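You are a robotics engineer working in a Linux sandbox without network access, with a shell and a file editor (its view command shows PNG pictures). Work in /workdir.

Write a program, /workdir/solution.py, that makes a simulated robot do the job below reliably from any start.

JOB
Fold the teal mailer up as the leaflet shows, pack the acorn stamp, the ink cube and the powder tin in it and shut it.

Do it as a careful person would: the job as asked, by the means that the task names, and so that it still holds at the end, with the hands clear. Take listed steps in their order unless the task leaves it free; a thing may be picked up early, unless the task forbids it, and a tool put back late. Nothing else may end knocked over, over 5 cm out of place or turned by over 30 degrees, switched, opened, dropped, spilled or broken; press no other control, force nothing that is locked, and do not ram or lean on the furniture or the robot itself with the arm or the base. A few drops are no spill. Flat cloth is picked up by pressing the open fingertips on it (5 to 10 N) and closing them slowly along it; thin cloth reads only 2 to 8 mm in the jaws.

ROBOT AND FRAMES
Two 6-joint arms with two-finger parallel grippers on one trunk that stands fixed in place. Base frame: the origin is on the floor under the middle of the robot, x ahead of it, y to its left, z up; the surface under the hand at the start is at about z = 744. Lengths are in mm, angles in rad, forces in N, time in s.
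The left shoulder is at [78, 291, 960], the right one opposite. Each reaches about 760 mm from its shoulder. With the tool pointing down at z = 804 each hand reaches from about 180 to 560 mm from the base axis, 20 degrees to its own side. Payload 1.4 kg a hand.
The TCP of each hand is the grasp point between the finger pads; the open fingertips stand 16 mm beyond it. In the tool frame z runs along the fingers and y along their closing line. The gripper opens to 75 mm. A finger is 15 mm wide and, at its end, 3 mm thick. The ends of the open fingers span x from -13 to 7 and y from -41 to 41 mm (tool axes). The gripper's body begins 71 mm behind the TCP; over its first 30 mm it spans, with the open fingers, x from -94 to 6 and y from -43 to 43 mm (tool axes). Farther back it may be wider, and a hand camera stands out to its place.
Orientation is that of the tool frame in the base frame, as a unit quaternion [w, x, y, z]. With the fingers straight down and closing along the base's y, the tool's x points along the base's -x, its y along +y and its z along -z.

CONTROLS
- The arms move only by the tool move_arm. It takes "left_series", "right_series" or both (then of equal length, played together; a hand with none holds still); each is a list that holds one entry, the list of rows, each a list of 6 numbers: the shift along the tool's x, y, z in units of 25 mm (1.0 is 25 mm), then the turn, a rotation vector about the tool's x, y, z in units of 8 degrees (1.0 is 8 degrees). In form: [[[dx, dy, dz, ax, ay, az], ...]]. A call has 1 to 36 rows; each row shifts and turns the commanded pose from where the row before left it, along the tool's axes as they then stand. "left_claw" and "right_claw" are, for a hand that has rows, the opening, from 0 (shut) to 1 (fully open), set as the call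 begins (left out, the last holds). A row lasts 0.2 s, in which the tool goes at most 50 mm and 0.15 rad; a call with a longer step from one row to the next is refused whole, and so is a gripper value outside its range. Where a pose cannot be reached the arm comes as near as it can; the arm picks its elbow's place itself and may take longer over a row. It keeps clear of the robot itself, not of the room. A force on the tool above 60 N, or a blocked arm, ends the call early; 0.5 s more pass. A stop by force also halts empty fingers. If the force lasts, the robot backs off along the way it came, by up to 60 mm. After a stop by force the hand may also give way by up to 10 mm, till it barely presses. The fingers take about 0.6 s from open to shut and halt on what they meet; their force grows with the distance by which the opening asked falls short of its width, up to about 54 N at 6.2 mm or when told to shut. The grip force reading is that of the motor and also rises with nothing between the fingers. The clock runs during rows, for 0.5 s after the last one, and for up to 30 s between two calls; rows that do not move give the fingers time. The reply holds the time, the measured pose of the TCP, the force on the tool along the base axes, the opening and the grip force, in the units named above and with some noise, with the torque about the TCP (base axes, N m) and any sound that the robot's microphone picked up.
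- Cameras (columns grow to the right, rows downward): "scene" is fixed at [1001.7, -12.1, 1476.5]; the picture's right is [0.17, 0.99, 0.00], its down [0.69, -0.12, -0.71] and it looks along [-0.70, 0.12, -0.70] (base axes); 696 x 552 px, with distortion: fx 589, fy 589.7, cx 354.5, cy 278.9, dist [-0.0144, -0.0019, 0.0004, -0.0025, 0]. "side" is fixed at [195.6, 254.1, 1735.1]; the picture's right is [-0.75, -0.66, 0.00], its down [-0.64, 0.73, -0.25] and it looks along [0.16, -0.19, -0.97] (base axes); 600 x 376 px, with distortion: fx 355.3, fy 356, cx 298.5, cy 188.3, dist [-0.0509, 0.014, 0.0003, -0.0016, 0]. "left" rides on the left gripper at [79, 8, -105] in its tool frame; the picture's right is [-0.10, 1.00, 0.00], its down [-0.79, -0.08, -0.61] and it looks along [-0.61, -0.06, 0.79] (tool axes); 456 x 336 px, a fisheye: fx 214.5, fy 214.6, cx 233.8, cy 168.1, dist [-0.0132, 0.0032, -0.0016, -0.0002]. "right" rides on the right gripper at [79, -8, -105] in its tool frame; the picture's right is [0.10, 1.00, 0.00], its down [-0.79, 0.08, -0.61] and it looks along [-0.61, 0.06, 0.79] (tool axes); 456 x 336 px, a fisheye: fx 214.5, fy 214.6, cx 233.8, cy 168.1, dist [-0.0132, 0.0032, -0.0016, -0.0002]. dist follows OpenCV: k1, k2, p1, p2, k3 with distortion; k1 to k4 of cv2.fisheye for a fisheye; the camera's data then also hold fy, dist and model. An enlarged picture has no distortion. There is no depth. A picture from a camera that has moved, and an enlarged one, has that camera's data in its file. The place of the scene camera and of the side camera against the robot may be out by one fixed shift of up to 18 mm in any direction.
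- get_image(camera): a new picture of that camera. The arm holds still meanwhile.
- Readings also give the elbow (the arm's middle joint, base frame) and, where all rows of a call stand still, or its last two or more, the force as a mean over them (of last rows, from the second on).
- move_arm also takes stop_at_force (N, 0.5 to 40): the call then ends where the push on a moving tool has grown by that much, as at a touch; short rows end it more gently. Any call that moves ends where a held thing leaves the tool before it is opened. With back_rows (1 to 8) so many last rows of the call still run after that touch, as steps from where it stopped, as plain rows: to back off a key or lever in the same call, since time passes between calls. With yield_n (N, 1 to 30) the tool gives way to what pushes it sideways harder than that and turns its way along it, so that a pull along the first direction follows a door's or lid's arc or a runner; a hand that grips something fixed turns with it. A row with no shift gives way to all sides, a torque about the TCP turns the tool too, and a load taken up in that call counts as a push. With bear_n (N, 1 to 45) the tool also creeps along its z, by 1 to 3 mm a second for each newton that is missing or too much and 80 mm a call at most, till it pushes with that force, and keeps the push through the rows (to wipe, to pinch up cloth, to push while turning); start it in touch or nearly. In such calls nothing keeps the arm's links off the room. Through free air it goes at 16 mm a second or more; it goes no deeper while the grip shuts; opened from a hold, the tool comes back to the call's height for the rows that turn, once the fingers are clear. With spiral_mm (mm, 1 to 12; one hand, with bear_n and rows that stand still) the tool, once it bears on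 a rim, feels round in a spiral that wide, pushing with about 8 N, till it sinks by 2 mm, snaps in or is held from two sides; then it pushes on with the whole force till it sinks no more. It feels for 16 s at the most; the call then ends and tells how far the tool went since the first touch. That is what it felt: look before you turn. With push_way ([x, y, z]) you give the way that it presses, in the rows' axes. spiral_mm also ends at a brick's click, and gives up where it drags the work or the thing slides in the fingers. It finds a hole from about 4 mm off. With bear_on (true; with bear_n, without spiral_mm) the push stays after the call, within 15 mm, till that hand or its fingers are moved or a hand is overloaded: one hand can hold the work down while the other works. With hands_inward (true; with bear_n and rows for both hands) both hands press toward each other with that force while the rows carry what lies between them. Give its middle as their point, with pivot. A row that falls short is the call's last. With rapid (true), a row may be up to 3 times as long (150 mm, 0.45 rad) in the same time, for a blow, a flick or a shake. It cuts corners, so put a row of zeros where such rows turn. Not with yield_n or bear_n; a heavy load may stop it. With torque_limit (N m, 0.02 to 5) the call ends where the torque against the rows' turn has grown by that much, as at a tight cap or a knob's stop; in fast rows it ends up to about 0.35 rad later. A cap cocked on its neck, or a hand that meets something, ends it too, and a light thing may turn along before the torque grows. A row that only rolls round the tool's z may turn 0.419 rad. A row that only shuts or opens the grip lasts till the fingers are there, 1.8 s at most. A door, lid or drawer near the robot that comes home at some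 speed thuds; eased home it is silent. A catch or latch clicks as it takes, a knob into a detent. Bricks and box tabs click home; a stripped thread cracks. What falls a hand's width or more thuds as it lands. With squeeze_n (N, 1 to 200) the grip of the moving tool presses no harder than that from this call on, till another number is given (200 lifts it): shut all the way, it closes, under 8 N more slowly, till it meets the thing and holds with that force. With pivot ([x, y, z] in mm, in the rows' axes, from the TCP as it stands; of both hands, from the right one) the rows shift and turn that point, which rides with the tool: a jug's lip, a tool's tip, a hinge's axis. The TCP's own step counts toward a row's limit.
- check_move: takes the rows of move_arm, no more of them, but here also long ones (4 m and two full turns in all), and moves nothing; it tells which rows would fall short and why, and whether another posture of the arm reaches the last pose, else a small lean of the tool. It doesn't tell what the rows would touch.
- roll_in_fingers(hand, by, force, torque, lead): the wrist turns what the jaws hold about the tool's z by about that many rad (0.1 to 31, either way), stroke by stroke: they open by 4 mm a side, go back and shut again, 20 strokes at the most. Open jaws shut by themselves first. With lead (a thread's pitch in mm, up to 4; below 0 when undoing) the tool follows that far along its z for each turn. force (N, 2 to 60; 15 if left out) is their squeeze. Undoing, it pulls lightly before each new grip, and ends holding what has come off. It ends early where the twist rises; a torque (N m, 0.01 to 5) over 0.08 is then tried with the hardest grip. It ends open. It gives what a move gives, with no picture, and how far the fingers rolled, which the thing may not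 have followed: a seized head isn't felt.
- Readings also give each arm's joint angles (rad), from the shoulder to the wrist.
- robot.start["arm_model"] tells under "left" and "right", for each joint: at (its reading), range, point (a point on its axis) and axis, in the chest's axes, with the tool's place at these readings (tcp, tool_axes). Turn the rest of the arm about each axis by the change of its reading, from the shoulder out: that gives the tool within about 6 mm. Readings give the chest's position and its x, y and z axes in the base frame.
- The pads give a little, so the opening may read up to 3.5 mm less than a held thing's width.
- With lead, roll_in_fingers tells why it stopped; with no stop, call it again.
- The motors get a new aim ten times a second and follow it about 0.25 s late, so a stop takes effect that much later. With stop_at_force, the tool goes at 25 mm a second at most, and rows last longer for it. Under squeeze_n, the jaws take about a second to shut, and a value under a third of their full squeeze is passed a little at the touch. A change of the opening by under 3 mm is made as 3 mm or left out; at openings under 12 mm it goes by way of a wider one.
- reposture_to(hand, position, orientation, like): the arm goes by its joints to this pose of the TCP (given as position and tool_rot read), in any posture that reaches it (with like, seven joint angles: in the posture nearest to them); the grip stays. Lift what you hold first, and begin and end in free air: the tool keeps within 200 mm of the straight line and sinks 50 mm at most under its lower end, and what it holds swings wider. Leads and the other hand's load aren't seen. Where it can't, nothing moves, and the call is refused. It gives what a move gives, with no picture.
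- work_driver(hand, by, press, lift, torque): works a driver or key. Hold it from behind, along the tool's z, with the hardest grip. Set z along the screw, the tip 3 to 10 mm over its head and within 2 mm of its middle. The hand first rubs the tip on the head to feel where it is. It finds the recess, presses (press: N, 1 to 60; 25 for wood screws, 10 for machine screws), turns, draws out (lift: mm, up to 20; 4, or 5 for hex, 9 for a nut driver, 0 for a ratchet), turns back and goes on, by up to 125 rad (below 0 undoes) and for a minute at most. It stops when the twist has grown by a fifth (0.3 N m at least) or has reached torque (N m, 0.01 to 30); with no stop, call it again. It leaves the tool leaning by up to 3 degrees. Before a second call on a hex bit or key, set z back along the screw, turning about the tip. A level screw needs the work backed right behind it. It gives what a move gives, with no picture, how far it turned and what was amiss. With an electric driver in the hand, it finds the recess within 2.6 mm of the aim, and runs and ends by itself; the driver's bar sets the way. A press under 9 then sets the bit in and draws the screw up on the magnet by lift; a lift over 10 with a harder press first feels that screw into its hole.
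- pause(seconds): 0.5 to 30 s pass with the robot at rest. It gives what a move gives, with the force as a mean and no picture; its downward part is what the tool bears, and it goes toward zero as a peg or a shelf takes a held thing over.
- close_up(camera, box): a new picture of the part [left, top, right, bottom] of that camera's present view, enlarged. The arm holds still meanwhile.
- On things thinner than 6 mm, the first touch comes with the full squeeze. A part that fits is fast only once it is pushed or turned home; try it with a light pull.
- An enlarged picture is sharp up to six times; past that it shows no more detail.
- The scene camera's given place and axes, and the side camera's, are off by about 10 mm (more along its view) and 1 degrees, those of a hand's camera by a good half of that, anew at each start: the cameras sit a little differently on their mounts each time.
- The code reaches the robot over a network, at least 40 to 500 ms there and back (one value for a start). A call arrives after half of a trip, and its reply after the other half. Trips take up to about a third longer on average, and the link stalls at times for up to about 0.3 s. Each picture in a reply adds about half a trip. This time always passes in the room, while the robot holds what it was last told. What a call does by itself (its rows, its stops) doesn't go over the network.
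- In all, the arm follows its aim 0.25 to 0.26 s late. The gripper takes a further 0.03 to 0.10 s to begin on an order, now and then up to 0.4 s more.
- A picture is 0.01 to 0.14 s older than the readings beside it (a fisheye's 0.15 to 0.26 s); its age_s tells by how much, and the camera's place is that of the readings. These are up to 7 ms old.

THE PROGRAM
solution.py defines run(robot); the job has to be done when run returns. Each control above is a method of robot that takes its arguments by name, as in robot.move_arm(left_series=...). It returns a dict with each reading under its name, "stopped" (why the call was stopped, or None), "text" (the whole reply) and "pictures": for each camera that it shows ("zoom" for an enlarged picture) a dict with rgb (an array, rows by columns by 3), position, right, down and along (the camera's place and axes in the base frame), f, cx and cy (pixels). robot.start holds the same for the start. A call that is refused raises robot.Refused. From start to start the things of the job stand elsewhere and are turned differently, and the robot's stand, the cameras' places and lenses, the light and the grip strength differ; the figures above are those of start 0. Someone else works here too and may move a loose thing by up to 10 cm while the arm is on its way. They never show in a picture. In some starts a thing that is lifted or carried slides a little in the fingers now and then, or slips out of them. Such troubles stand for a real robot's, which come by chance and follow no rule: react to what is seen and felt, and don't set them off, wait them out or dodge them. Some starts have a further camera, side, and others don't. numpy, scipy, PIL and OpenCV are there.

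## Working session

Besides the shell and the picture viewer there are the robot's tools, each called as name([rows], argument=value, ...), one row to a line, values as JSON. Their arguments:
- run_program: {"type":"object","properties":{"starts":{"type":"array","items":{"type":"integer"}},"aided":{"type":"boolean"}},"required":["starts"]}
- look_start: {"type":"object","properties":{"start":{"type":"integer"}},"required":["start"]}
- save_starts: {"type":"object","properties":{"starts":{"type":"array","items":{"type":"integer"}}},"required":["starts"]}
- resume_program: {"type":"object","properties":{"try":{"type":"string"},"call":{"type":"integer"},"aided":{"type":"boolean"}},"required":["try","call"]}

Start 0 reads:
clock: 0.0
left_position: [293.0, 160.0, 977.9]
left_tool_rot: [0.0, 0.002, 1.0, 0.001]
left_force: [-0.6, 0.2, 0.8]
left_ft_torque: [-0.02, -0.01, 0.02]
left_finger_gap: 74.9
left_finger_force: 0.1
left_joint angles: [0.469, 0.147, 0.0, 1.676, 1.319, 1.573, 0.466]
left_elbow: [111.8, 274.0, 1221.1]
right_position: [257.3, -91.0, 1019.5]
right_tool_rot: [-0.002, -0.002, 1.0, -0.002]
right_force: [-1.1, -0.1, -0.1]
right_ft_torque: [-0.02, 0.03, 0.01]
right_finger_gap: 74.9
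right_finger_force: 0.0
right_joint angles: [0.714, 0.195, 0.0, 1.452, 1.497, 1.571, 0.71]
right_elbow: [114.1, -253.1, 1219.0]
chest position: [-0.0, -0.0, 960.0]
chest axes: [[1.0, 0.0, 0.0], [0.0, 1.0, 0.0], [0.0, 0.0, 1.0]]
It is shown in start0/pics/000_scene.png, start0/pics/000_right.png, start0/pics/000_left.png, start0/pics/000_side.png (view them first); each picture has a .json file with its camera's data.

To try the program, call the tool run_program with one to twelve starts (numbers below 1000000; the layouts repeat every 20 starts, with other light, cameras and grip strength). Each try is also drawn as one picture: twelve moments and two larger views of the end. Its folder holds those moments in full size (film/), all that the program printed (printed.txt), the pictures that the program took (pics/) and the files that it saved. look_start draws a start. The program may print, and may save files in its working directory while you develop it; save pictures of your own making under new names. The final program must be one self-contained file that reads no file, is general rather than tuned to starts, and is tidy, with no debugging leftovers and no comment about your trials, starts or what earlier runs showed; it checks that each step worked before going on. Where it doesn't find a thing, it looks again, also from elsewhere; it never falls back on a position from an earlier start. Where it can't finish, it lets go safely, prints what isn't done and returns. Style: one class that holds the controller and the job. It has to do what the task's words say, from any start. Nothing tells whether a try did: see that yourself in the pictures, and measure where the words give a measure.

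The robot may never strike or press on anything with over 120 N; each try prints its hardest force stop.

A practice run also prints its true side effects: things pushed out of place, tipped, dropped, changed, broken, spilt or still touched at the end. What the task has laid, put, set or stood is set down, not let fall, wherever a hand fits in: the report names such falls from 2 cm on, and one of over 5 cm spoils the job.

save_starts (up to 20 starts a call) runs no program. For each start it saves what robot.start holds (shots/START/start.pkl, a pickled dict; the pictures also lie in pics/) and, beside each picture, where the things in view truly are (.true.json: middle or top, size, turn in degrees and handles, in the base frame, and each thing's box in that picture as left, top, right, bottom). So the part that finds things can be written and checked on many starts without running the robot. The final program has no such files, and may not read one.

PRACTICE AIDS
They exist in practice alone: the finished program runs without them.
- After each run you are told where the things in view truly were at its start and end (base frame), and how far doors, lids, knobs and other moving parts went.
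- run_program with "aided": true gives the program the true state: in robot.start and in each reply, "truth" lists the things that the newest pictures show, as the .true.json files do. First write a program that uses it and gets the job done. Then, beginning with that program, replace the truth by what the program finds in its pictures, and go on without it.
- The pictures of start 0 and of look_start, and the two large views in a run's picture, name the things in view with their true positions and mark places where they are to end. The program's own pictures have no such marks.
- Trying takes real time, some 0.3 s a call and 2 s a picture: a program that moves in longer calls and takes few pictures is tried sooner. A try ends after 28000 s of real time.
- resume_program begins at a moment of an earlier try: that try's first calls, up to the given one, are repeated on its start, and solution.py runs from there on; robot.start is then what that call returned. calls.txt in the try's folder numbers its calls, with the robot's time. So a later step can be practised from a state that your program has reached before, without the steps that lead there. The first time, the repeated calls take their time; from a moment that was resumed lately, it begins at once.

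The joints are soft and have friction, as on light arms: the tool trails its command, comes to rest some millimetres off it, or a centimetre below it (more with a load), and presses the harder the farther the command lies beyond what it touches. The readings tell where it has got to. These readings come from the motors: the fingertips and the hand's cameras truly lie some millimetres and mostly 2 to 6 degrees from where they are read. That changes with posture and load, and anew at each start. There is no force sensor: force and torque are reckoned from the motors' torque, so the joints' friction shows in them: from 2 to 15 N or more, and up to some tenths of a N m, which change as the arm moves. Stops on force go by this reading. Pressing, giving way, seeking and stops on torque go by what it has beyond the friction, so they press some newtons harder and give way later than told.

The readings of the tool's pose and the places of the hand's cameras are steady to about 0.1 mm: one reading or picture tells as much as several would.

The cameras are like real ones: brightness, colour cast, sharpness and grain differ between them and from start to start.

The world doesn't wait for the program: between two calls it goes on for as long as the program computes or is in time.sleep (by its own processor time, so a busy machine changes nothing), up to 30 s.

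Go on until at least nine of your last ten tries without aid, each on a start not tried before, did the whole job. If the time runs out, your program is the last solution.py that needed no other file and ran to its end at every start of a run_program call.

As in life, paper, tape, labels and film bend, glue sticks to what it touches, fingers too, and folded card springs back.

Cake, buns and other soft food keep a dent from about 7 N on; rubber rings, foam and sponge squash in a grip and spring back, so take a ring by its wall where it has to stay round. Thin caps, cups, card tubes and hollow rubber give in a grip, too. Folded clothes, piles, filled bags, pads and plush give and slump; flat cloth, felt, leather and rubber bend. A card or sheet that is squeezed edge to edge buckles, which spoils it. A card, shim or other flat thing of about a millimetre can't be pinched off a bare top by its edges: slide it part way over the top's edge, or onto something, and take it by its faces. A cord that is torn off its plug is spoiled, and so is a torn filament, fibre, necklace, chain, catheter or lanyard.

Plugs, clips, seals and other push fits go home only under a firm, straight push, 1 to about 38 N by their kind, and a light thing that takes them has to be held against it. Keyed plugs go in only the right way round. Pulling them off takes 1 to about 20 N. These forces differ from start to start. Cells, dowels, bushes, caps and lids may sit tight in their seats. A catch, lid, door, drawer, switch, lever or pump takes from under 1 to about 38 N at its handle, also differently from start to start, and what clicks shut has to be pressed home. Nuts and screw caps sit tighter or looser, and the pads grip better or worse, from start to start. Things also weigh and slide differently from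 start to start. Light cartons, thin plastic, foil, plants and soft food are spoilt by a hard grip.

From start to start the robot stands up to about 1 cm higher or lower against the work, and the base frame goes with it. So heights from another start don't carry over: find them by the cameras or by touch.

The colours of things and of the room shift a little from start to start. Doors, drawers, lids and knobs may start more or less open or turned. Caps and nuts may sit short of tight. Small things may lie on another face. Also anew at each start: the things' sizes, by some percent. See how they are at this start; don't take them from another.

```bash
cd /workdir && ls -laR . | head -50 && cat start0/pics/*.json; nproc; free -g; python3 -V
```

```text
.:
total 16
drwxr-xr-x  4 agent agent 4096 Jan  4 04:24 .
drwxr-xr-x 22 root  root  4096 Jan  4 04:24 ..
drwxr-xr-x  2 agent agent 4096 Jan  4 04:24 pics
drwxr-xr-x  3 agent agent 4096 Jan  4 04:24 start0

./pics:
total 8
drwxr-xr-x 2 agent agent 4096 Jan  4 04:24 .
drwxr-xr-x 4 agent agent 4096 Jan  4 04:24 ..

./start0:
total 12
drwxr-xr-x 3 agent agent 4096 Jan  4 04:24 .
drwxr-xr-x 4 agent agent 4096 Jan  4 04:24 ..
drwxr-xr-x 2 agent agent 4096 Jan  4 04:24 pics

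./start0/pics:
total 1472
drwxr-xr-x 2 agent agent   4096 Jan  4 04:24 .
drwxr-xr-x 3 agent agent   4096 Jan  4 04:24 ..
-rw-r--r-- 1 agent agent    273 Jan  1  1970 000_left.json
-rw-r--r-- 1 agent agent 258489 Jan  1  1970 000_left.png
-rw-r--r-- 1 agent agent    274 Jan  1  1970 000_right.json
-rw-r--r-- 1 agent agent 233069 Jan  1  1970 000_right.png
-rw-r--r-- 1 agent agent    273 Jan  1  1970 000_scene.json
-rw-r--r-- 1 agent agent 587953 Jan  1  1970 000_scene.png
-rw-r--r-- 1 agent agent    273 Jan  1  1970 000_side.json
-rw-r--r-- 1 agent agent 394574 Jan  1  1970 000_side.png
{"position": [215.2, 168.2, 1082.9], "right": [0.0998, 0.995, 0.0028], "down": [0.7868, -0.0807, 0.612], "along": [0.6091, -0.0589, -0.7909], "f": 214.5, "cx": 233.8, "cy": 168.1, "fy": 214.6, "dist": [-0.0132, 0.0032, -0.0016, -0.0002], "model": "fisheye", "age_s": 0.182}{"position": [179.2, -98.8, 1123.7], "right": [-0.1016, 0.9949, -0.0021], "down": [0.788, 0.0818, 0.6102], "along": [0.6072, 0.0603, -0.7923], "f": 214.5, "cx": 233.8, "cy": 168.1, "fy": 214.6, "dist": [-0.0132, 0.0032, -0.0016, -0.0002], "model": "fisheye", "age_s": 0.192}{"position": [1001.7, -12.1, 1476.5], "right": [0.1699, 0.9855, 0.0], "down": [0.6899, -0.1189, -0.7141], "along": [-0.7037, 0.1213, -0.7], "f": 589.0, "cx": 354.5, "cy": 278.9, "fy": 589.7, "dist": [-0.0144, -0.0019, 0.0004, -0.0025, 0], "model": "radial", "age_s": 0.087}{"position": [195.6, 254.1, 1735.1], "right": [-0.7519, -0.6592, 0.0], "down": [-0.6388, 0.7286, -0.247], "along": [0.1628, -0.1857, -0.969], "f": 355.3, "cx": 298.5, "cy": 188.3, "fy": 356.0, "dist": [-0.0509, 0.014, 0.0003, -0.0016, 0], "model": "radial", "age_s": 0.089}2
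               total        used        free      shared  buff/cache   available
Mem:               3           0           3           0           0           3
Swap:              0           0           0
Python 3.13.15
```

View /workdir/start0/pics/000_scene.png

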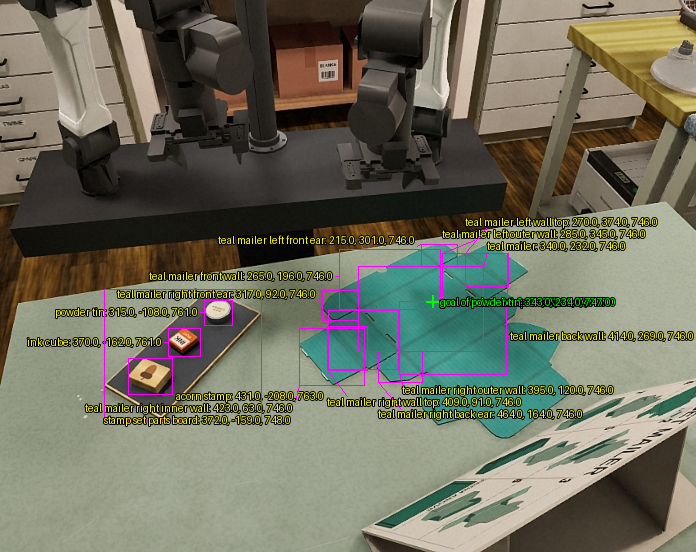

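View /workdir/start0/pics/000_right.png

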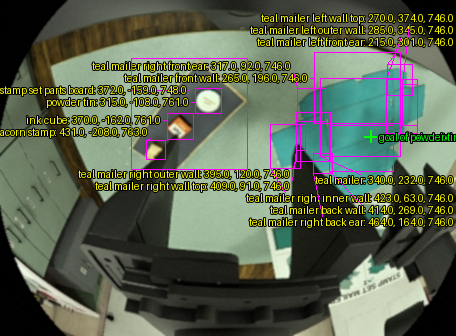

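View /workdir/start0/pics/000_left.png

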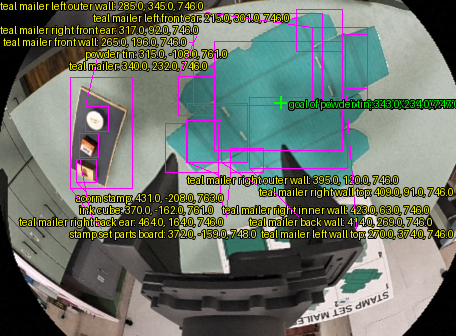

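View /workdir/start0/pics/000_side.png

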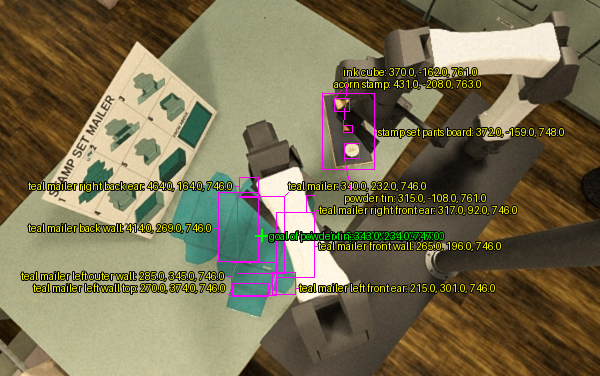

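save_starts(starts=[0,1,2,3,4,5,6,7,8,9,10,11,12,13,14,15,16,17,18,19])

```text
shots/0: start.pkl, pics/000_scene.true.json, pics/000_right.true.json, pics/000_left.true.json, pics/000_side.true.json
shots/1: start.pkl, pics/000_scene.true.json, pics/000_right.true.json, pics/000_left.true.json, pics/000_side.true.json
shots/2: start.pkl, pics/000_scene.true.json, pics/000_right.true.json, pics/000_left.true.json, pics/000_side.true.json
shots/3: start.pkl, pics/000_scene.true.json, pics/000_right.true.json, pics/000_left.true.json, pics/000_side.true.json
shots/4: start.pkl, pics/000_scene.true.json, pics/000_right.true.json, pics/000_left.true.json, pics/000_side.true.json
shots/5: start.pkl, pics/000_scene.true.json, pics/000_right.true.json, pics/000_left.true.json, pics/000_side.true.json
shots/6: start.pkl, pics/000_scene.true.json, pics/000_right.true.json, pics/000_left.true.json, pics/000_side.true.json
shots/7: start.pkl, pics/000_scene.true.json, pics/000_right.true.json, pics/000_left.true.json, pics/000_side.true.json
shots/8: start.pkl, pics/000_scene.true.json, pics/000_right.true.json, pics/000_left.true.json, pics/000_side.true.json
shots/9: start.pkl, pics/000_scene.true.json, pics/000_right.true.json, pics/000_left.true.json, pics/000_side.true.json
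shots/10: start.pkl, pics/000_scene.true.json, pics/000_right.true.json, pics/000_left.true.json, pics/000_side.true.json
shots/11: start.pkl, pics/000_scene.true.json, pics/000_right.true.json, pics/000_left.true.json, pics/000_side.true.json
shots/12: start.pkl, pics/000_scene.true.json, pics/000_right.true.json, pics/000_left.true.json, pics/000_side.true.json
shots/13: start.pkl, pics/000_scene.true.json, pics/000_right.true.json, pics/000_left.true.json, pics/000_side.true.json
shots/14: start.pkl, pics/000_scene.true.json, pics/000_right.true.json, pics/000_left.true.json, pics/000_side.true.json
shots/15: start.pkl, pics/000_scene.true.json, pics/000_right.true.json, pics/000_left.true.json, pics/000_side.true.json
shots/16: start.pkl, pics/000_scene.true.json, pics/000_right.true.json, pics/000_left.true.json, pics/000_side.true.json
shots/17: start.pkl, pics/000_scene.true.json, pics/000_right.true.json, pics/000_left.true.json, pics/000_side.true.json
shots/18: start.pkl, pics/000_scene.true.json, pics/000_right.true.json, pics/000_left.true.json, pics/000_side.true.json
shots/19: start.pkl, pics/000_scene.true.json, pics/000_right.true.json, pics/000_left.true.json, pics/000_side.true.json
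```

```bash
cd /workdir && ls -R shots/0 shots/1; python3 - <<'E'
import pickle, json
s=pickle.load(open('shots/0/start.pkl','rb'))
for k,v in s.items():
    if k=='pictures':
        for c,p in v.items(): print(c,{a:(b if a!='rgb' else b.shape) for a,b in p.items()})
    else: print(k,':',v)
print()
t=json.load(open('shots/0/pics/000_scene.true.json'))
print(type(t))
for x in (t if isinstance(t,list) else t.items()): print(x)
E
pip list 2>/dev/null
```

```text
shots/0:
pics
start.pkl

shots/0/pics:
000_left.json
000_left.png
000_left.true.json
000_right.json
000_right.png
000_right.true.json
000_scene.json
000_scene.png
000_scene.true.json
000_side.json
000_side.png
000_side.true.json

shots/1:
pics
start.pkl

shots/1/pics:
000_left.json
000_left.png
000_left.true.json
000_right.json
000_right.png
000_right.true.json
000_scene.json
000_scene.png
000_scene.true.json
000_side.json
000_side.png
000_side.true.json
stopped : None
text : clock: 0.0
left_position: [293.0, 160.0, 977.9]
left_tool_rot: [0.0, 0.002, 1.0, 0.001]
left_force: [-0.6, 0.2, 0.8]
left_ft_torque: [-0.02, -0.01, 0.02]
left_finger_gap: 74.9
left_finger_force: 0.1
left_joint angles: [0.469, 0.147, 0.0, 1.676, 1.319, 1.573, 0.466]
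left_elbow: [111.8, 274.0, 1221.1]
right_position: [257.3, -91.0, 1019.5]
right_tool_rot: [-0.002, -0.002, 1.0, -0.002]
right_force: [-1.1, -0.1, -0.1]
right_ft_torque: [-0.02, 0.03, 0.01]
right_finger_gap: 74.9
right_finger_force: 0.0
right_joint angles: [0.714, 0.195, 0.0, 1.452, 1.497, 1.571, 0.71]
right_elbow: [114.1, -253.1, 1219.0]
chest position: [-0.0, -0.0, 960.0]
chest axes: [[1.0, 0.0, 0.0], [0.0, 1.0, 0.0], [0.0, 0.0, 1.0]]
clock : 0.0
left_position : [293.0, 160.0, 977.9]
left_tool_rot : [0.0, 0.002, 1.0, 0.001]
left_force : [-0.6, 0.2, 0.8]
left_ft_torque : [-0.02, -0.01, 0.02]
left_finger_gap : 74.9
left_finger_force : 0.1
left_joint angles : [0.469, 0.147, 0.0, 1.676, 1.319, 1.573, 0.466]
left_elbow : [111.8, 274.0, 1221.1]
right_position : [257.3, -91.0, 1019.5]
right_tool_rot : [-0.002, -0.002, 1.0, -0.002]
right_force : [-1.1, -0.1, -0.1]
right_ft_torque : [-0.02, 0.03, 0.01]
right_finger_gap : 74.9
right_finger_force : 0.0
right_joint angles : [0.714, 0.195, 0.0, 1.452, 1.497, 1.571, 0.71]
right_elbow : [114.1, -253.1, 1219.0]
chest position : [-0.0, -0.0, 960.0]
chest axes : [[1.0, 0.0, 0.0], [0.0, 1.0, 0.0], [0.0, 0.0, 1.0]]
scene {'position': array([1001.7,  -12.1, 1476.5]), 'right': array([0.1699, 0.9855, 0.    ]), 'down': array([ 0.6899, -0.1189, -0.7141]), 'along': array([-0.7037,  0.1213, -0.7   ]), 'f': 589.0, 'cx': 354.5, 'cy': 278.9, 'fy': 589.7, 'dist': array([-0.0144, -0.0019,  0.0004, -0.0025,  0.    ]), 'model': 'radial', 'age_s': 0.087, 'rgb': (552, 696, 3)}
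right {'position': array([ 179.2,  -98.8, 1123.7]), 'right': array([-0.1016,  0.9949, -0.0021]), 'down': array([0.788 , 0.0818, 0.6102]), 'along': array([ 0.6072,  0.0603, -0.7923]), 'f': 214.5, 'cx': 233.8, 'cy': 168.1, 'fy': 214.6, 'dist': array([-0.0132,  0.0032, -0.0016, -0.0002]), 'model': 'fisheye', 'age_s': 0.192, 'rgb': (336, 456, 3)}
left {'position': array([ 215.2,  168.2, 1082.9]), 'right': array([0.0998, 0.995 , 0.0028]), 'down': array([ 0.7868, -0.0807,  0.612 ]), 'along': array([ 0.6091, -0.0589, -0.7909]), 'f': 214.5, 'cx': 233.8, 'cy': 168.1, 'fy': 214.6, 'dist': array([-0.0132,  0.0032, -0.0016, -0.0002]), 'model': 'fisheye', 'age_s': 0.182, 'rgb': (336, 456, 3)}
side {'position': array([ 195.6,  254.1, 1735.1]), 'right': array([-0.7519, -0.6592,  0.    ]), 'down': array([-0.6388,  0.7286, -0.247 ]), 'along': array([ 0.1628, -0.1857, -0.969 ]), 'f': 355.3, 'cx': 298.5, 'cy': 188.3, 'fy': 356.0, 'dist': array([-0.0509,  0.014 ,  0.0003, -0.0016,  0.    ]), 'model': 'radial', 'age_s': 0.089, 'rgb': (376, 600, 3)}
arm_model : {'left': {'at': [0.4688, 0.14608, 0.0, 1.67639, 1.31999, 1.57272, 0.466], 'range': [[-2.58309, 3.01942], [-1.53589, 2.05949], [0.0, 0.0], [0.03491, 3.05433], [-1.53589, 1.53589], [0.03491, 3.10669], [-2.05949, 2.05949]], 'point': [[60.0, 300.0, -40.9], [77.8, 290.9, 0.0], [77.8, 290.9, 0.0], [112.1, 273.6, 261.2], [337.1, 159.6, 258.3], [372.3, 141.8, 184.2], [337.1, 159.7, 149.0]], 'axis': [[0.0, 0.0, -1.0], [0.4518, 0.8921, 0.0], [0.0, 0.0, 0.0], [0.4518, 0.8921, 0.0], [0.4518, 0.8921, 0.0], [0.8921, -0.4518, -0.0009], [0.0, -0.0021, 1.0]], 'slides': [False, False, False, False, False, False, False], 'tcp': [293.1, 160.1, 18.0], 'tool_axes': [[-1.0, 0.0028, 0.0], [0.0028, 1.0, 0.0021], [0.0, 0.0021, -1.0]]}, 'right': {'at': [0.71436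, 0.19618, 0.0, 1.45281, 1.49662, 1.57149, 0.71052], 'range': [[-2.58309, 3.01942], [-1.53589, 2.05949], [0.0, 0.0], [0.03491, 3.05433], [-1.53589, 1.53589], [0.03491, 3.10669], [-2.05949, 2.05949]], 'point': [[60.0, -300.0, -40.9], [75.1, -286.9, 0.0], [75.1, -286.9, 0.0], [114.0, -253.2, 258.9], [302.0, -90.1, 299.6], [331.7, -64.4, 225.5], [301.7, -90.4, 190.3]], 'axis': [[0.0, 0.0, 1.0], [-0.6551, 0.7555, 0.0], [0.0, 0.0, 0.0], [-0.6551, 0.7555, 0.0], [-0.6551, 0.7555, 0.0], [-0.7555, -0.6551, 0.0041], [-0.0026, -0.0032, -1.0]], 'slides': [False, False, False, False, False, False, False], 'tcp': [257.4, -91.0, 59.4], 'tool_axes': [[-1.0, -0.0038, 0.0026], [-0.0038, 1.0, -0.0032], [-0.0026, -0.0032, -1.0]]}}

<class 'dict'>
('time_s', 0.0)
('things', [{'name': 'teal mailer', 'centre': [340.0, 232.0, 746.0], 'size': [191.0, 108.0, 3.0], 'yaw': -64.0, 'tilt': 0, 'foot_top_z': [744.0, 747.0], 'box': [358, 266, 483, 351]}, {'name': 'acorn stamp', 'centre': [431.0, -208.0, 763.0], 'size': [50.0, 38.0, 20.0], 'yaw': -124.0, 'tilt': 0, 'foot_top_z': [753.0, 773.0], 'box': [128, 358, 172, 394]}, {'name': 'teal mailer inside', 'top': [343.0, 234.0, 747.0], 'size': [147.0, 81.0], 'yaw': -64.0}, {'name': 'ink cube', 'centre': [370.0, -162.0, 761.0], 'size': [34.0, 34.0, 18.0], 'yaw': -138.0, 'tilt': 0, 'foot_top_z': [753.0, 770.0], 'box': [168, 328, 200, 356]}, {'name': 'powder tin', 'centre': [315.0, -108.0, 761.0], 'size': [43.0, 43.0, 17.0], 'yaw': -120.0, 'tilt': 0, 'foot_top_z': [753.0, 770.0], 'box': [204, 300, 232, 325]}, {'name': 'teal mailer front wall', 'centre': [265.0, 196.0, 746.0], 'moves': 'turns', 'axis': [-0.44, 0.9, 0.0], 'pivot': [291.0, 209.0, 746.0], 'now': 0.0, 'shut_open': [90.0, 0.0], 'box': [339, 249, 440, 309]}, {'name': 'teal mailer right front ear', 'centre':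 [317.0, 92.0, 746.0], 'handles': [[329.0, 77.0, 746.0]], 'moves': 'turns', 'axis': [-0.9, -0.44, 0.0], 'pivot': [305.0, 113.0, 746.0], 'now': -0.0, 'shut_open': [90.0, 0.0], 'box': [322, 290, 358, 320]}, {'name': 'teal mailer right outer wall', 'centre': [395.0, 120.0, 746.0], 'moves': 'turns', 'axis': [-0.9, -0.44, 0.0], 'pivot': [382.0, 146.0, 746.0], 'now': -0.0, 'shut_open': [90.0, 0.0], 'box': [328, 310, 398, 369]}, {'name': 'teal mailer right wall top', 'centre': [409.0, 91.0, 746.0], 'moves': 'turns', 'axis': [-0.9, -0.44, 0.0], 'pivot': [407.0, 94.0, 746.0], 'now': 0.0, 'shut_open': [90.0, 0.0], 'box': [327, 326, 367, 370]}, {'name': 'teal mailer left front ear', 'centre': [215.0, 301.0, 746.0], 'handles': [[211.0, 319.0, 746.0]], 'moves': 'turns', 'axis': [0.9, 0.44, 0.0], 'pivot': [224.0, 279.0, 746.0], 'now': -0.0, 'shut_open': [90.0, 0.0], 'box': [421, 244, 457, 266]}, {'name': 'teal mailer right inner wall', 'centre': [423.0, 63.0, 746.0], 'handles': [[432.0, 44.0, 746.0]], 'moves': 'turns', 'axis': [-0.9, -0.44, 0.0], 'pivot': [410.0, 88.0, 746.0], 'now': 0.0, 'shut_open': [90.0, 0.0], 'box': [299, 328, 364, 385]}, {'name': 'teal mailer back wall', 'centre': [414.0, 269.0, 746.0], 'moves': 'turns', 'axis': [0.44, -0.9, 0.0], 'pivot': [388.0, 256.0, 746.0], 'now': -0.0, 'shut_open': [90.0, 0.0], 'box': [399, 301, 506, 374]}, {'name': 'teal mailer right back ear', 'centre': [464.0, 164.0, 746.0], 'handles': [[468.0, 146.0, 746.0]], 'moves': 'turns', 'axis': [-0.9, -0.44, 0.0], 'pivot': [455.0, 186.0, 746.0], 'now': 0.0, 'shut_open': [90.0, 0.0], 'box': [378, 351, 422, 382]}, {'name': 'teal mailer left outer wall', 'centre': [285.0, 345.0, 746.0], 'moves': 'turns', 'axis': [0.9, 0.44, 0.0], 'pivot': [297.0, 318.0, 746.0], 'now': -0.0, 'shut_open': [90.0, 0.0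], 'box': [442, 253, 507, 301]}, {'name': 'stamp set parts board', 'centre': [372.0, -159.0, 748.0], 'size': [115.0, 238.0, 8.0], 'yaw': -130.0, 'tilt': 0, 'foot_top_z': [744.0, 753.0], 'box': [104, 289, 261, 421]}, {'name': 'teal mailer left wall top', 'centre': [270.0, 374.0, 746.0], 'moves': 'turns', 'axis': [0.9, 0.44, 0.0], 'pivot': [272.0, 370.0, 746.0], 'now': 0.0, 'shut_open': [90.0, 0.0], 'box': [465, 253, 508, 286]}])
```

```bash
cd /workdir && python3 - <<'E'
import pickle, json, glob
for s in range(20):
    al={}
    for f in glob.glob(f'shots/{s}/pics/*.true.json'):
        t=json.load(open(f))
        for x in t['things']: al[x['name']]=x
    if s==0:
        for k,x in al.items(): print(x)
    print(s, [ (k[:12],x.get('centre',x.get('top')),x.get('size'),x.get('yaw')) for k,x in al.items() if k in('teal mailer','teal mailer inside')], len(glob.glob(f'shots/{s}/pics/*.true.json')))
    print('     ', [ (k[:12],x.get('centre',x.get('top')),x.get('size'),x.get('yaw')) for k,x in al.items() if not k.startswith('teal')])
E
python3 -c "
import cv2,numpy,scipy;print(cv2.__version__,numpy.__version__,scipy.__version__)
import importlib
for m in ['matplotlib','mujoco','skimage','torch','sklearn','numba']:
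    try: importlib.import_module(m); print(m,'ok')
    except Exception as e: print(m,'no')
"
```

```text
{'name': 'teal mailer', 'centre': [340.0, 232.0, 746.0], 'size': [191.0, 108.0, 3.0], 'yaw': -64.0, 'tilt': 0, 'foot_top_z': [744.0, 747.0], 'box': [214, 41, 342, 150]}
{'name': 'acorn stamp', 'centre': [431.0, -208.0, 763.0], 'size': [50.0, 38.0, 20.0], 'yaw': -124.0, 'tilt': 0, 'foot_top_z': [753.0, 773.0], 'box': [76, 159, 96, 182]}
{'name': 'teal mailer inside', 'top': [343.0, 234.0, 747.0], 'size': [147.0, 81.0], 'yaw': -64.0}
{'name': 'ink cube', 'centre': [370.0, -162.0, 761.0], 'size': [34.0, 34.0, 18.0], 'yaw': -138.0, 'tilt': 0, 'foot_top_z': [753.0, 770.0], 'box': [79, 133, 98, 157]}
{'name': 'powder tin', 'centre': [315.0, -108.0, 761.0], 'size': [43.0, 43.0, 17.0], 'yaw': -120.0, 'tilt': 0, 'foot_top_z': [753.0, 770.0], 'box': [85, 106, 108, 131]}
{'name': 'teal mailer front wall', 'centre': [265.0, 196.0, 746.0], 'moves': 'turns', 'axis': [-0.44, 0.9, 0.0], 'pivot': [291.0, 209.0, 746.0], 'now': 0.0, 'shut_open': [90.0, 0.0], 'box': [193, 13, 322, 105]}
{'name': 'teal mailer right front ear', 'centre': [317.0, 92.0, 746.0], 'handles': [[329.0, 77.0, 746.0]], 'moves': 'turns', 'axis': [-0.9, -0.44, 0.0], 'pivot': [305.0, 113.0, 746.0], 'now': -0.0, 'shut_open': [90.0, 0.0], 'box': [178, 76, 215, 115]}
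{'name': 'teal mailer right outer wall', 'centre': [395.0, 120.0, 746.0], 'moves': 'turns', 'axis': [-0.9, -0.44, 0.0], 'pivot': [382.0, 146.0, 746.0], 'now': -0.0, 'shut_open': [90.0, 0.0], 'box': [187, 103, 247, 162]}
{'name': 'teal mailer right wall top', 'centre': [409.0, 91.0, 746.0], 'moves': 'turns', 'axis': [-0.9, -0.44, 0.0], 'pivot': [407.0, 94.0, 746.0], 'now': 0.0, 'shut_open': [90.0, 0.0], 'box': [186, 120, 221, 162]}
{'name': 'teal mailer left front ear', 'centre': [215.0, 301.0, 746.0], 'handles': [[211.0, 319.0, 746.0]], 'moves': 'turns', 'axis': [0.9, 0.44, 0.0], 'pivot': [224.0, 279.0, 746.0], 'now': -0.0, 'shut_open': [90.0, 0.0], 'box': [296, 9, 342, 51]}
{'name': 'teal mailer right inner wall', 'centre': [423.0, 63.0, 746.0], 'handles': [[432.0, 44.0, 746.0]], 'moves': 'turns', 'axis': [-0.9, -0.44, 0.0], 'pivot': [410.0, 88.0, 746.0], 'now': 0.0, 'shut_open': [90.0, 0.0], 'box': [165, 123, 218, 172]}
{'name': 'teal mailer back wall', 'centre': [414.0, 269.0, 746.0], 'moves': 'turns', 'axis': [0.44, -0.9, 0.0], 'pivot': [388.0, 256.0, 746.0], 'now': -0.0, 'shut_open': [90.0, 0.0], 'box': [249, 97, 347, 168]}
{'name': 'teal mailer right back ear', 'centre': [464.0, 164.0, 746.0], 'handles': [[468.0, 146.0, 746.0]], 'moves': 'turns', 'axis': [-0.9, -0.44, 0.0], 'pivot': [455.0, 186.0, 746.0], 'now': 0.0, 'shut_open': [90.0, 0.0], 'box': [230, 148, 263, 172]}
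{'name': 'teal mailer left outer wall', 'centre': [285.0, 345.0, 746.0], 'moves': 'turns', 'axis': [0.9, 0.44, 0.0], 'pivot': [297.0, 318.0, 746.0], 'now': -0.0, 'shut_open': [90.0, 0.0], 'box': [312, 27, 367, 105]}
{'name': 'stamp set parts board', 'centre': [372.0, -159.0, 748.0], 'size': [115.0, 238.0, 8.0], 'yaw': -130.0, 'tilt': 0, 'foot_top_z': [744.0, 753.0], 'box': [70, 77, 132, 188]}
{'name': 'teal mailer left wall top', 'centre': [270.0, 374.0, 746.0], 'moves': 'turns', 'axis': [0.9, 0.44, 0.0], 'pivot': [272.0, 370.0, 746.0], 'now': 0.0, 'shut_open': [90.0, 0.0], 'box': [345, 34, 367, 88]}
0 [('teal mailer', [340.0, 232.0, 746.0], [191.0, 108.0, 3.0], -64.0), ('teal mailer ', [343.0, 234.0, 747.0], [147.0, 81.0], -64.0)] 4
      [('acorn stamp', [431.0, -208.0, 763.0], [50.0, 38.0, 20.0], -124.0), ('ink cube', [370.0, -162.0, 761.0], [34.0, 34.0, 18.0], -138.0), ('powder tin', [315.0, -108.0, 761.0], [43.0, 43.0, 17.0], -120.0), ('stamp set pa', [372.0, -159.0, 748.0], [115.0, 238.0, 8.0], -130.0)]
1 [('teal mailer', [273.0, 65.0, 748.0], [191.0, 108.0, 3.0], -84.0), ('teal mailer ', [277.0, 65.0, 750.0], [147.0, 81.0], -84.0)] 4
      [('acorn stamp', [418.0, -196.0, 765.0], [50.0, 38.0, 20.0], 77.0), ('ink cube', [488.0, -216.0, 764.0], [34.0, 34.0, 19.0], 63.0), ('powder tin', [555.0, -246.0, 763.0], [46.0, 46.0, 17.0], 81.0)]
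2 [('teal mailer', [409.0, 196.0, 751.0], [191.0, 108.0, 3.0], -127.0), ('teal mailer ', [412.0, 193.0, 752.0], [147.0, 81.0], -127.0)] 4
      [('acorn stamp', [424.0, -181.0, 768.0], [50.0, 38.0, 20.0], -108.0), ('ink cube', [357.0, -155.0, 767.0], [33.0, 33.0, 18.0], -122.0), ('powder tin', [294.0, -119.0, 766.0], [43.0, 43.0, 17.0], -104.0), ('stamp set pa', [358.0, -152.0, 753.0], [119.0, 223.0, 8.0], -114.0)]
3 [('teal mailer', [429.0, 106.0, 751.0], [191.0, 108.0, 3.0], -96.0), ('teal mailer ', [433.0, 106.0, 752.0], [147.0, 81.0], -96.0)] 4
      [('acorn stamp', [518.0, -198.0, 767.0], [50.0, 38.0, 20.0], 97.0), ('ink cube', [587.0, -193.0, 766.0], [36.0, 36.0, 18.0], 83.0), ('powder tin', [656.0, -199.0, 766.0], [44.0, 44.0, 19.0], 101.0)]
4 [('teal mailer', [251.0, 174.0, 749.0], [191.0, 108.0, 3.0], -63.0), ('teal mailer ', [255.0, 176.0, 750.0], [147.0, 81.0], -63.0)] 4
      [('acorn stamp', [490.0, -180.0, 766.0], [50.0, 38.0, 20.0], -143.0), ('ink cube', [449.0, -119.0, 764.0], [33.0, 33.0, 17.0], -157.0), ('powder tin', [418.0, -51.0, 765.0], [41.0, 41.0, 19.0], -139.0)]
5 [('teal mailer', [443.0, 133.0, 739.0], [191.0, 108.0, 3.0], -123.0), ('teal mailer ', [447.0, 131.0, 740.0], [147.0, 81.0], -123.0)] 4
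      [('acorn stamp', [483.0, -368.0, 755.0], [50.0, 38.0, 20.0], -175.0), ('ink cube', [481.0, -295.0, 754.0], [34.0, 34.0, 19.0], 171.0), ('powder tin', [490.0, -223.0, 754.0], [42.0, 42.0, 18.0], -171.0)]
6 [('teal mailer', [382.0, 157.0, 745.0], [191.0, 108.0, 3.0], -80.0), ('teal mailer ', [386.0, 157.0, 746.0], [147.0, 81.0], -80.0)] 4
      [('acorn stamp', [527.0, -157.0, 762.0], [50.0, 38.0, 20.0], 38.0), ('ink cube', [573.0, -222.0, 761.0], [35.0, 35.0, 18.0], 24.0), ('powder tin', [609.0, -293.0, 760.0], [45.0, 45.0, 17.0], 42.0), ('stamp set pa', [569.0, -224.0, 748.0], [126.0, 246.0, 8.0], 32.0)]
7 [('teal mailer', [297.0, 283.0, 734.0], [191.0, 108.0, 3.0], -55.0), ('teal mailer ', [301.0, 285.0, 736.0], [147.0, 81.0], -55.0)] 4
      [('acorn stamp', [312.0, -212.0, 750.0], [50.0, 38.0, 20.0], -160.0), ('ink cube', [289.0, -139.0, 750.0], [36.0, 36.0, 19.0], -174.0), ('powder tin', [278.0, -63.0, 750.0], [42.0, 42.0, 19.0], -156.0), ('stamp set pa', [294.0, -138.0, 736.0], [125.0, 238.0, 8.0], -166.0)]
8 [('teal mailer', [457.0, 217.0, 748.0], [191.0, 108.0, 3.0], -88.0), ('teal mailer ', [461.0, 217.0, 749.0], [147.0, 81.0], -88.0)] 4
      [('acorn stamp', [484.0, -133.0, 764.0], [50.0, 38.0, 20.0], -102.0), ('ink cube', [417.0, -115.0, 764.0], [32.0, 32.0, 18.0], -116.0), ('powder tin', [354.0, -86.0, 764.0], [44.0, 44.0, 19.0], -98.0), ('stamp set pa', [418.0, -111.0, 750.0], [120.0, 215.0, 8.0], -108.0)]
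9 [('teal mailer', [414.0, 271.0, 741.0], [191.0, 108.0, 3.0], -37.0), ('teal mailer ', [417.0, 275.0, 742.0], [147.0, 81.0], -37.0)] 4
      [('acorn stamp', [613.0, -115.0, 757.0], [50.0, 38.0, 20.0], -112.0), ('ink cube', [541.0, -82.0, 756.0], [36.0, 36.0, 18.0], -126.0), ('powder tin', [474.0, -39.0, 756.0], [44.0, 44.0, 17.0], -108.0)]
10 [('teal mailer', [282.0, 106.0, 736.0], [191.0, 108.0, 3.0], -75.0), ('teal mailer ', [286.0, 107.0, 737.0], [147.0, 81.0], -75.0)] 4
      [('acorn stamp', [470.0, -326.0, 752.0], [50.0, 38.0, 20.0], -150.0), ('ink cube', [437.0, -262.0, 751.0], [34.0, 34.0, 19.0], -164.0), ('powder tin', [414.0, -194.0, 750.0], [43.0, 43.0, 17.0], -146.0), ('stamp set pa', [441.0, -261.0, 738.0], [116.0, 223.0, 8.0], -156.0)]
11 [('teal mailer', [501.0, 138.0, 737.0], [191.0, 108.0, 3.0], -60.0), ('teal mailer ', [505.0, 140.0, 739.0], [147.0, 81.0], -60.0)] 4
      [('acorn stamp', [486.0, -150.0, 754.0], [50.0, 38.0, 20.0], -37.0), ('ink cube', [439.0, -206.0, 753.0], [35.0, 35.0, 18.0], -51.0), ('powder tin', [383.0, -255.0, 753.0], [43.0, 43.0, 19.0], -33.0)]
12 [('teal mailer', [387.0, 248.0, 747.0], [191.0, 108.0, 3.0], -73.0), ('teal mailer ', [391.0, 249.0, 748.0], [147.0, 81.0], -73.0)] 4
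      [('acorn stamp', [585.0, -158.0, 764.0], [50.0, 38.0, 20.0], -137.0), ('ink cube', [540.0, -105.0, 763.0], [33.0, 33.0, 18.0], -151.0), ('powder tin', [504.0, -46.0, 763.0], [43.0, 43.0, 19.0], -133.0)]
13 [('teal mailer', [341.0, 173.0, 748.0], [191.0, 108.0, 3.0], -112.0), ('teal mailer ', [344.0, 171.0, 749.0], [147.0, 81.0], -112.0)] 4
      [('acorn stamp', [526.0, -251.0, 764.0], [50.0, 38.0, 20.0], -131.0), ('ink cube', [474.0, -201.0, 763.0], [35.0, 35.0, 17.0], -145.0), ('powder tin', [430.0, -143.0, 763.0], [44.0, 44.0, 17.0], -127.0)]
14 [('teal mailer', [374.0, 121.0, 737.0], [191.0, 108.0, 3.0], -84.0), ('teal mailer ', [378.0, 121.0, 738.0], [147.0, 81.0], -84.0)] 4
      [('acorn stamp', [485.0, -214.0, 753.0], [50.0, 38.0, 20.0], 34.0), ('ink cube', [522.0, -275.0, 751.0], [36.0, 36.0, 17.0], 20.0), ('powder tin', [549.0, -341.0, 752.0], [43.0, 43.0, 18.0], 38.0)]
15 [('teal mailer', [312.0, 124.0, 735.0], [191.0, 108.0, 3.0], -78.0), ('teal mailer ', [316.0, 125.0, 737.0], [147.0, 81.0], -78.0)] 4
      [('acorn stamp', [291.0, -231.0, 752.0], [50.0, 38.0, 20.0], 81.0), ('ink cube', [362.0, -245.0, 751.0], [37.0, 37.0, 18.0], 67.0), ('powder tin', [430.0, -270.0, 751.0], [42.0, 42.0, 18.0], 85.0), ('stamp set pa', [361.0, -249.0, 738.0], [111.0, 225.0, 8.0], 75.0)]
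16 [('teal mailer', [454.0, 179.0, 746.0], [191.0, 108.0, 3.0], -71.0), ('teal mailer ', [457.0, 180.0, 748.0], [147.0, 81.0], -71.0)] 4
      [('acorn stamp', [617.0, -73.0, 763.0], [50.0, 38.0, 20.0], -27.0), ('ink cube', [578.0, -140.0, 762.0], [33.0, 33.0, 18.0], -41.0), ('powder tin', [529.0, -202.0, 763.0], [45.0, 45.0, 19.0], -23.0)]
17 [('teal mailer', [403.0, 112.0, 742.0], [191.0, 108.0, 3.0], -121.0), ('teal mailer ', [407.0, 110.0, 743.0], [147.0, 81.0], -121.0)] 4
      [('acorn stamp', [462.0, -336.0, 759.0], [50.0, 38.0, 20.0], -129.0), ('ink cube', [406.0, -287.0, 757.0], [36.0, 36.0, 17.0], -143.0), ('powder tin', [359.0, -230.0, 757.0], [46.0, 46.0, 17.0], -125.0), ('stamp set pa', [409.0, -284.0, 744.0], [124.0, 230.0, 9.0], -135.0)]
18 [('teal mailer', [450.0, 267.0, 746.0], [191.0, 108.0, 3.0], -72.0), ('teal mailer ', [453.0, 268.0, 747.0], [147.0, 81.0], -72.0)] 4
      [('acorn stamp', [538.0, -120.0, 762.0], [50.0, 38.0, 20.0], 73.0), ('ink cube', [611.0, -146.0, 762.0], [32.0, 32.0, 18.0], 59.0), ('powder tin', [679.0, -182.0, 761.0], [46.0, 46.0, 18.0], 77.0)]
19 [('teal mailer', [446.0, 117.0, 748.0], [191.0, 108.0, 3.0], -105.0), ('teal mailer ', [450.0, 115.0, 750.0], [147.0, 81.0], -105.0)] 4
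      [('acorn stamp', [598.0, -346.0, 765.0], [50.0, 38.0, 20.0], 176.0), ('ink cube', [607.0, -267.0, 764.0], [32.0, 32.0, 18.0], 162.0), ('powder tin', [627.0, -190.0, 764.0], [44.0, 44.0, 17.0], -180.0)]
4.12.0 2.3.5 1.16.1
matplotlib no
mujoco ok
skimage no
torch no
sklearn no
numba no
```

```bash
cd /workdir && mkdir -p v && python3 - <<'E'
import pickle, cv2, numpy as np
ims=[]
for s in range(20):
    p=pickle.load(open(f'shots/{s}/start.pkl','rb'))['pictures']
    im=p['scene']['rgb'][:,:,::-1].copy()
    print(s,im.shape,p['scene']['position'],p['scene']['along'],p['scene']['f'], p['left']['rgb'].shape, p['left']['f'], p['side']['position'] if 'side' in p else None)
    im=cv2.resize(im,(480,380))
    cv2.putText(im,str(s),(5,25),0,1,(0,255,255),2)
    ims.append(im)
cv2.imwrite('v/m1.png',np.vstack([np.hstack(ims[i*4:i*4+4]) for i in range(3)]))
cv2.imwrite('v/m2.png',np.vstack([np.hstack(ims[i*4:i*4+4]) for i in range(3,5)]))
E
```

```text
0 (552, 696, 3) [1001.7  -12.1 1476.5] [-0.7037  0.1213 -0.7   ] 589.0 (336, 456, 3) 214.5 [ 195.6  254.1 1735.1]
1 (552, 696, 3) [ 216.6  573.7 1440. ] [ 0.2833 -0.6368 -0.717 ] 520.2 (336, 456, 3) 214.5 [ 482.3 -179.3 2123.3]
2 (552, 696, 3) [-399.2 1163.8 1802.2] [ 0.4679 -0.6629 -0.5844] 734.3 (336, 456, 3) 214.5 [ 688.5   16.3 1713.4]
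3 (552, 696, 3) [  46.1  909.2 1667.5] [ 0.4386 -0.6362 -0.6347] 734.3 (336, 456, 3) 214.5 [ 710.7 -124.9 1812.5]
4 (552, 696, 3) [ 777.8 -398.9 1586.3] [-0.4364  0.4818 -0.7598] 629.8 (336, 456, 3) 214.5 [ 150.9 -521.7 1651. ]
5 (552, 696, 3) [ 210.8  574.9 1489.6] [ 0.3681 -0.5891 -0.7193] 555.4 (336, 456, 3) 214.5 [ 506.8  -18.9 1819.2]
6 (552, 696, 3) [ 731.8 -475.1 1562.8] [-0.3232  0.4635 -0.8251] 554.3 (336, 456, 3) 214.5 [ 256.2  142.8 1738.9]
7 (552, 696, 3) [1047.5  310.9 1434.1] [-0.739  -0.1776 -0.6499] 734.3 (336, 456, 3) 214.5 [ 216.1 -129.7 1770.1]
8 (552, 696, 3) [  46.3 1166.5 2048.7] [ 0.2712 -0.6337 -0.7245] 734.3 (336, 456, 3) 214.5 [ 319.1  183.2 1812.1]
9 (552, 696, 3) [-110.3  603.1 1433.3] [ 0.552  -0.4748 -0.6855] 539.6 (336, 456, 3) 214.5 [ 675.7  283.6 2167.7]
10 (552, 696, 3) [ 568.5  436.7 1570.9] [-0.2645 -0.5234 -0.81  ] 552.8 (336, 456, 3) 214.5 [  18.3 -147.3 1681.3]
11 (552, 696, 3) [ 173.1  966.1 2167.2] [ 0.1801 -0.5573 -0.8106] 734.3 (336, 456, 3) 214.5 [ 484.8  111.8 2148.5]
12 (552, 696, 3) [-307.8  857.7 1526.5] [ 0.5572 -0.5906 -0.5836] 734.3 (336, 456, 3) 214.5 [  62.5  362.6 2082. ]
13 (552, 696, 3) [-128.   842.  1621.5] [ 0.425  -0.6554 -0.6243] 734.3 (336, 456, 3) 214.5 [ 490.7  -98.6 2147.2]
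14 (552, 696, 3) [ 215.3 -691.2 1626. ] [ 0.1728  0.6279 -0.7588] 734.3 (336, 456, 3) 214.5 [ 656.3    4.1 2161.3]
15 (552, 696, 3) [ 213.1  900.9 1709.7] [ 0.1294 -0.7005 -0.7018] 734.3 (336, 456, 3) 214.5 [ 451.5  344.8 1681.2]
16 (552, 696, 3) [ 265.7  600.3 1507.1] [ 0.3043 -0.5478 -0.7793] 513.7 (336, 456, 3) 214.5 [ 704.5  110.4 1708.3]
17 (552, 696, 3) [ 277.5  570.3 1463.7] [ 0.2045 -0.6644 -0.7189] 532.5 (336, 456, 3) 214.5 [ 100.   304.6 1992.3]
18 (552, 696, 3) [ 293.9  763.9 1458.6] [ 0.2213 -0.6734 -0.7054] 499.6 (336, 456, 3) 214.5 [ 645.7  251.8 2165.8]
19 (552, 696, 3) [  70.8  925.1 1539.6] [ 0.3703 -0.7437 -0.5566] 734.3 (336, 456, 3) 214.5 [ 665.  -165.9 1790.5]
```

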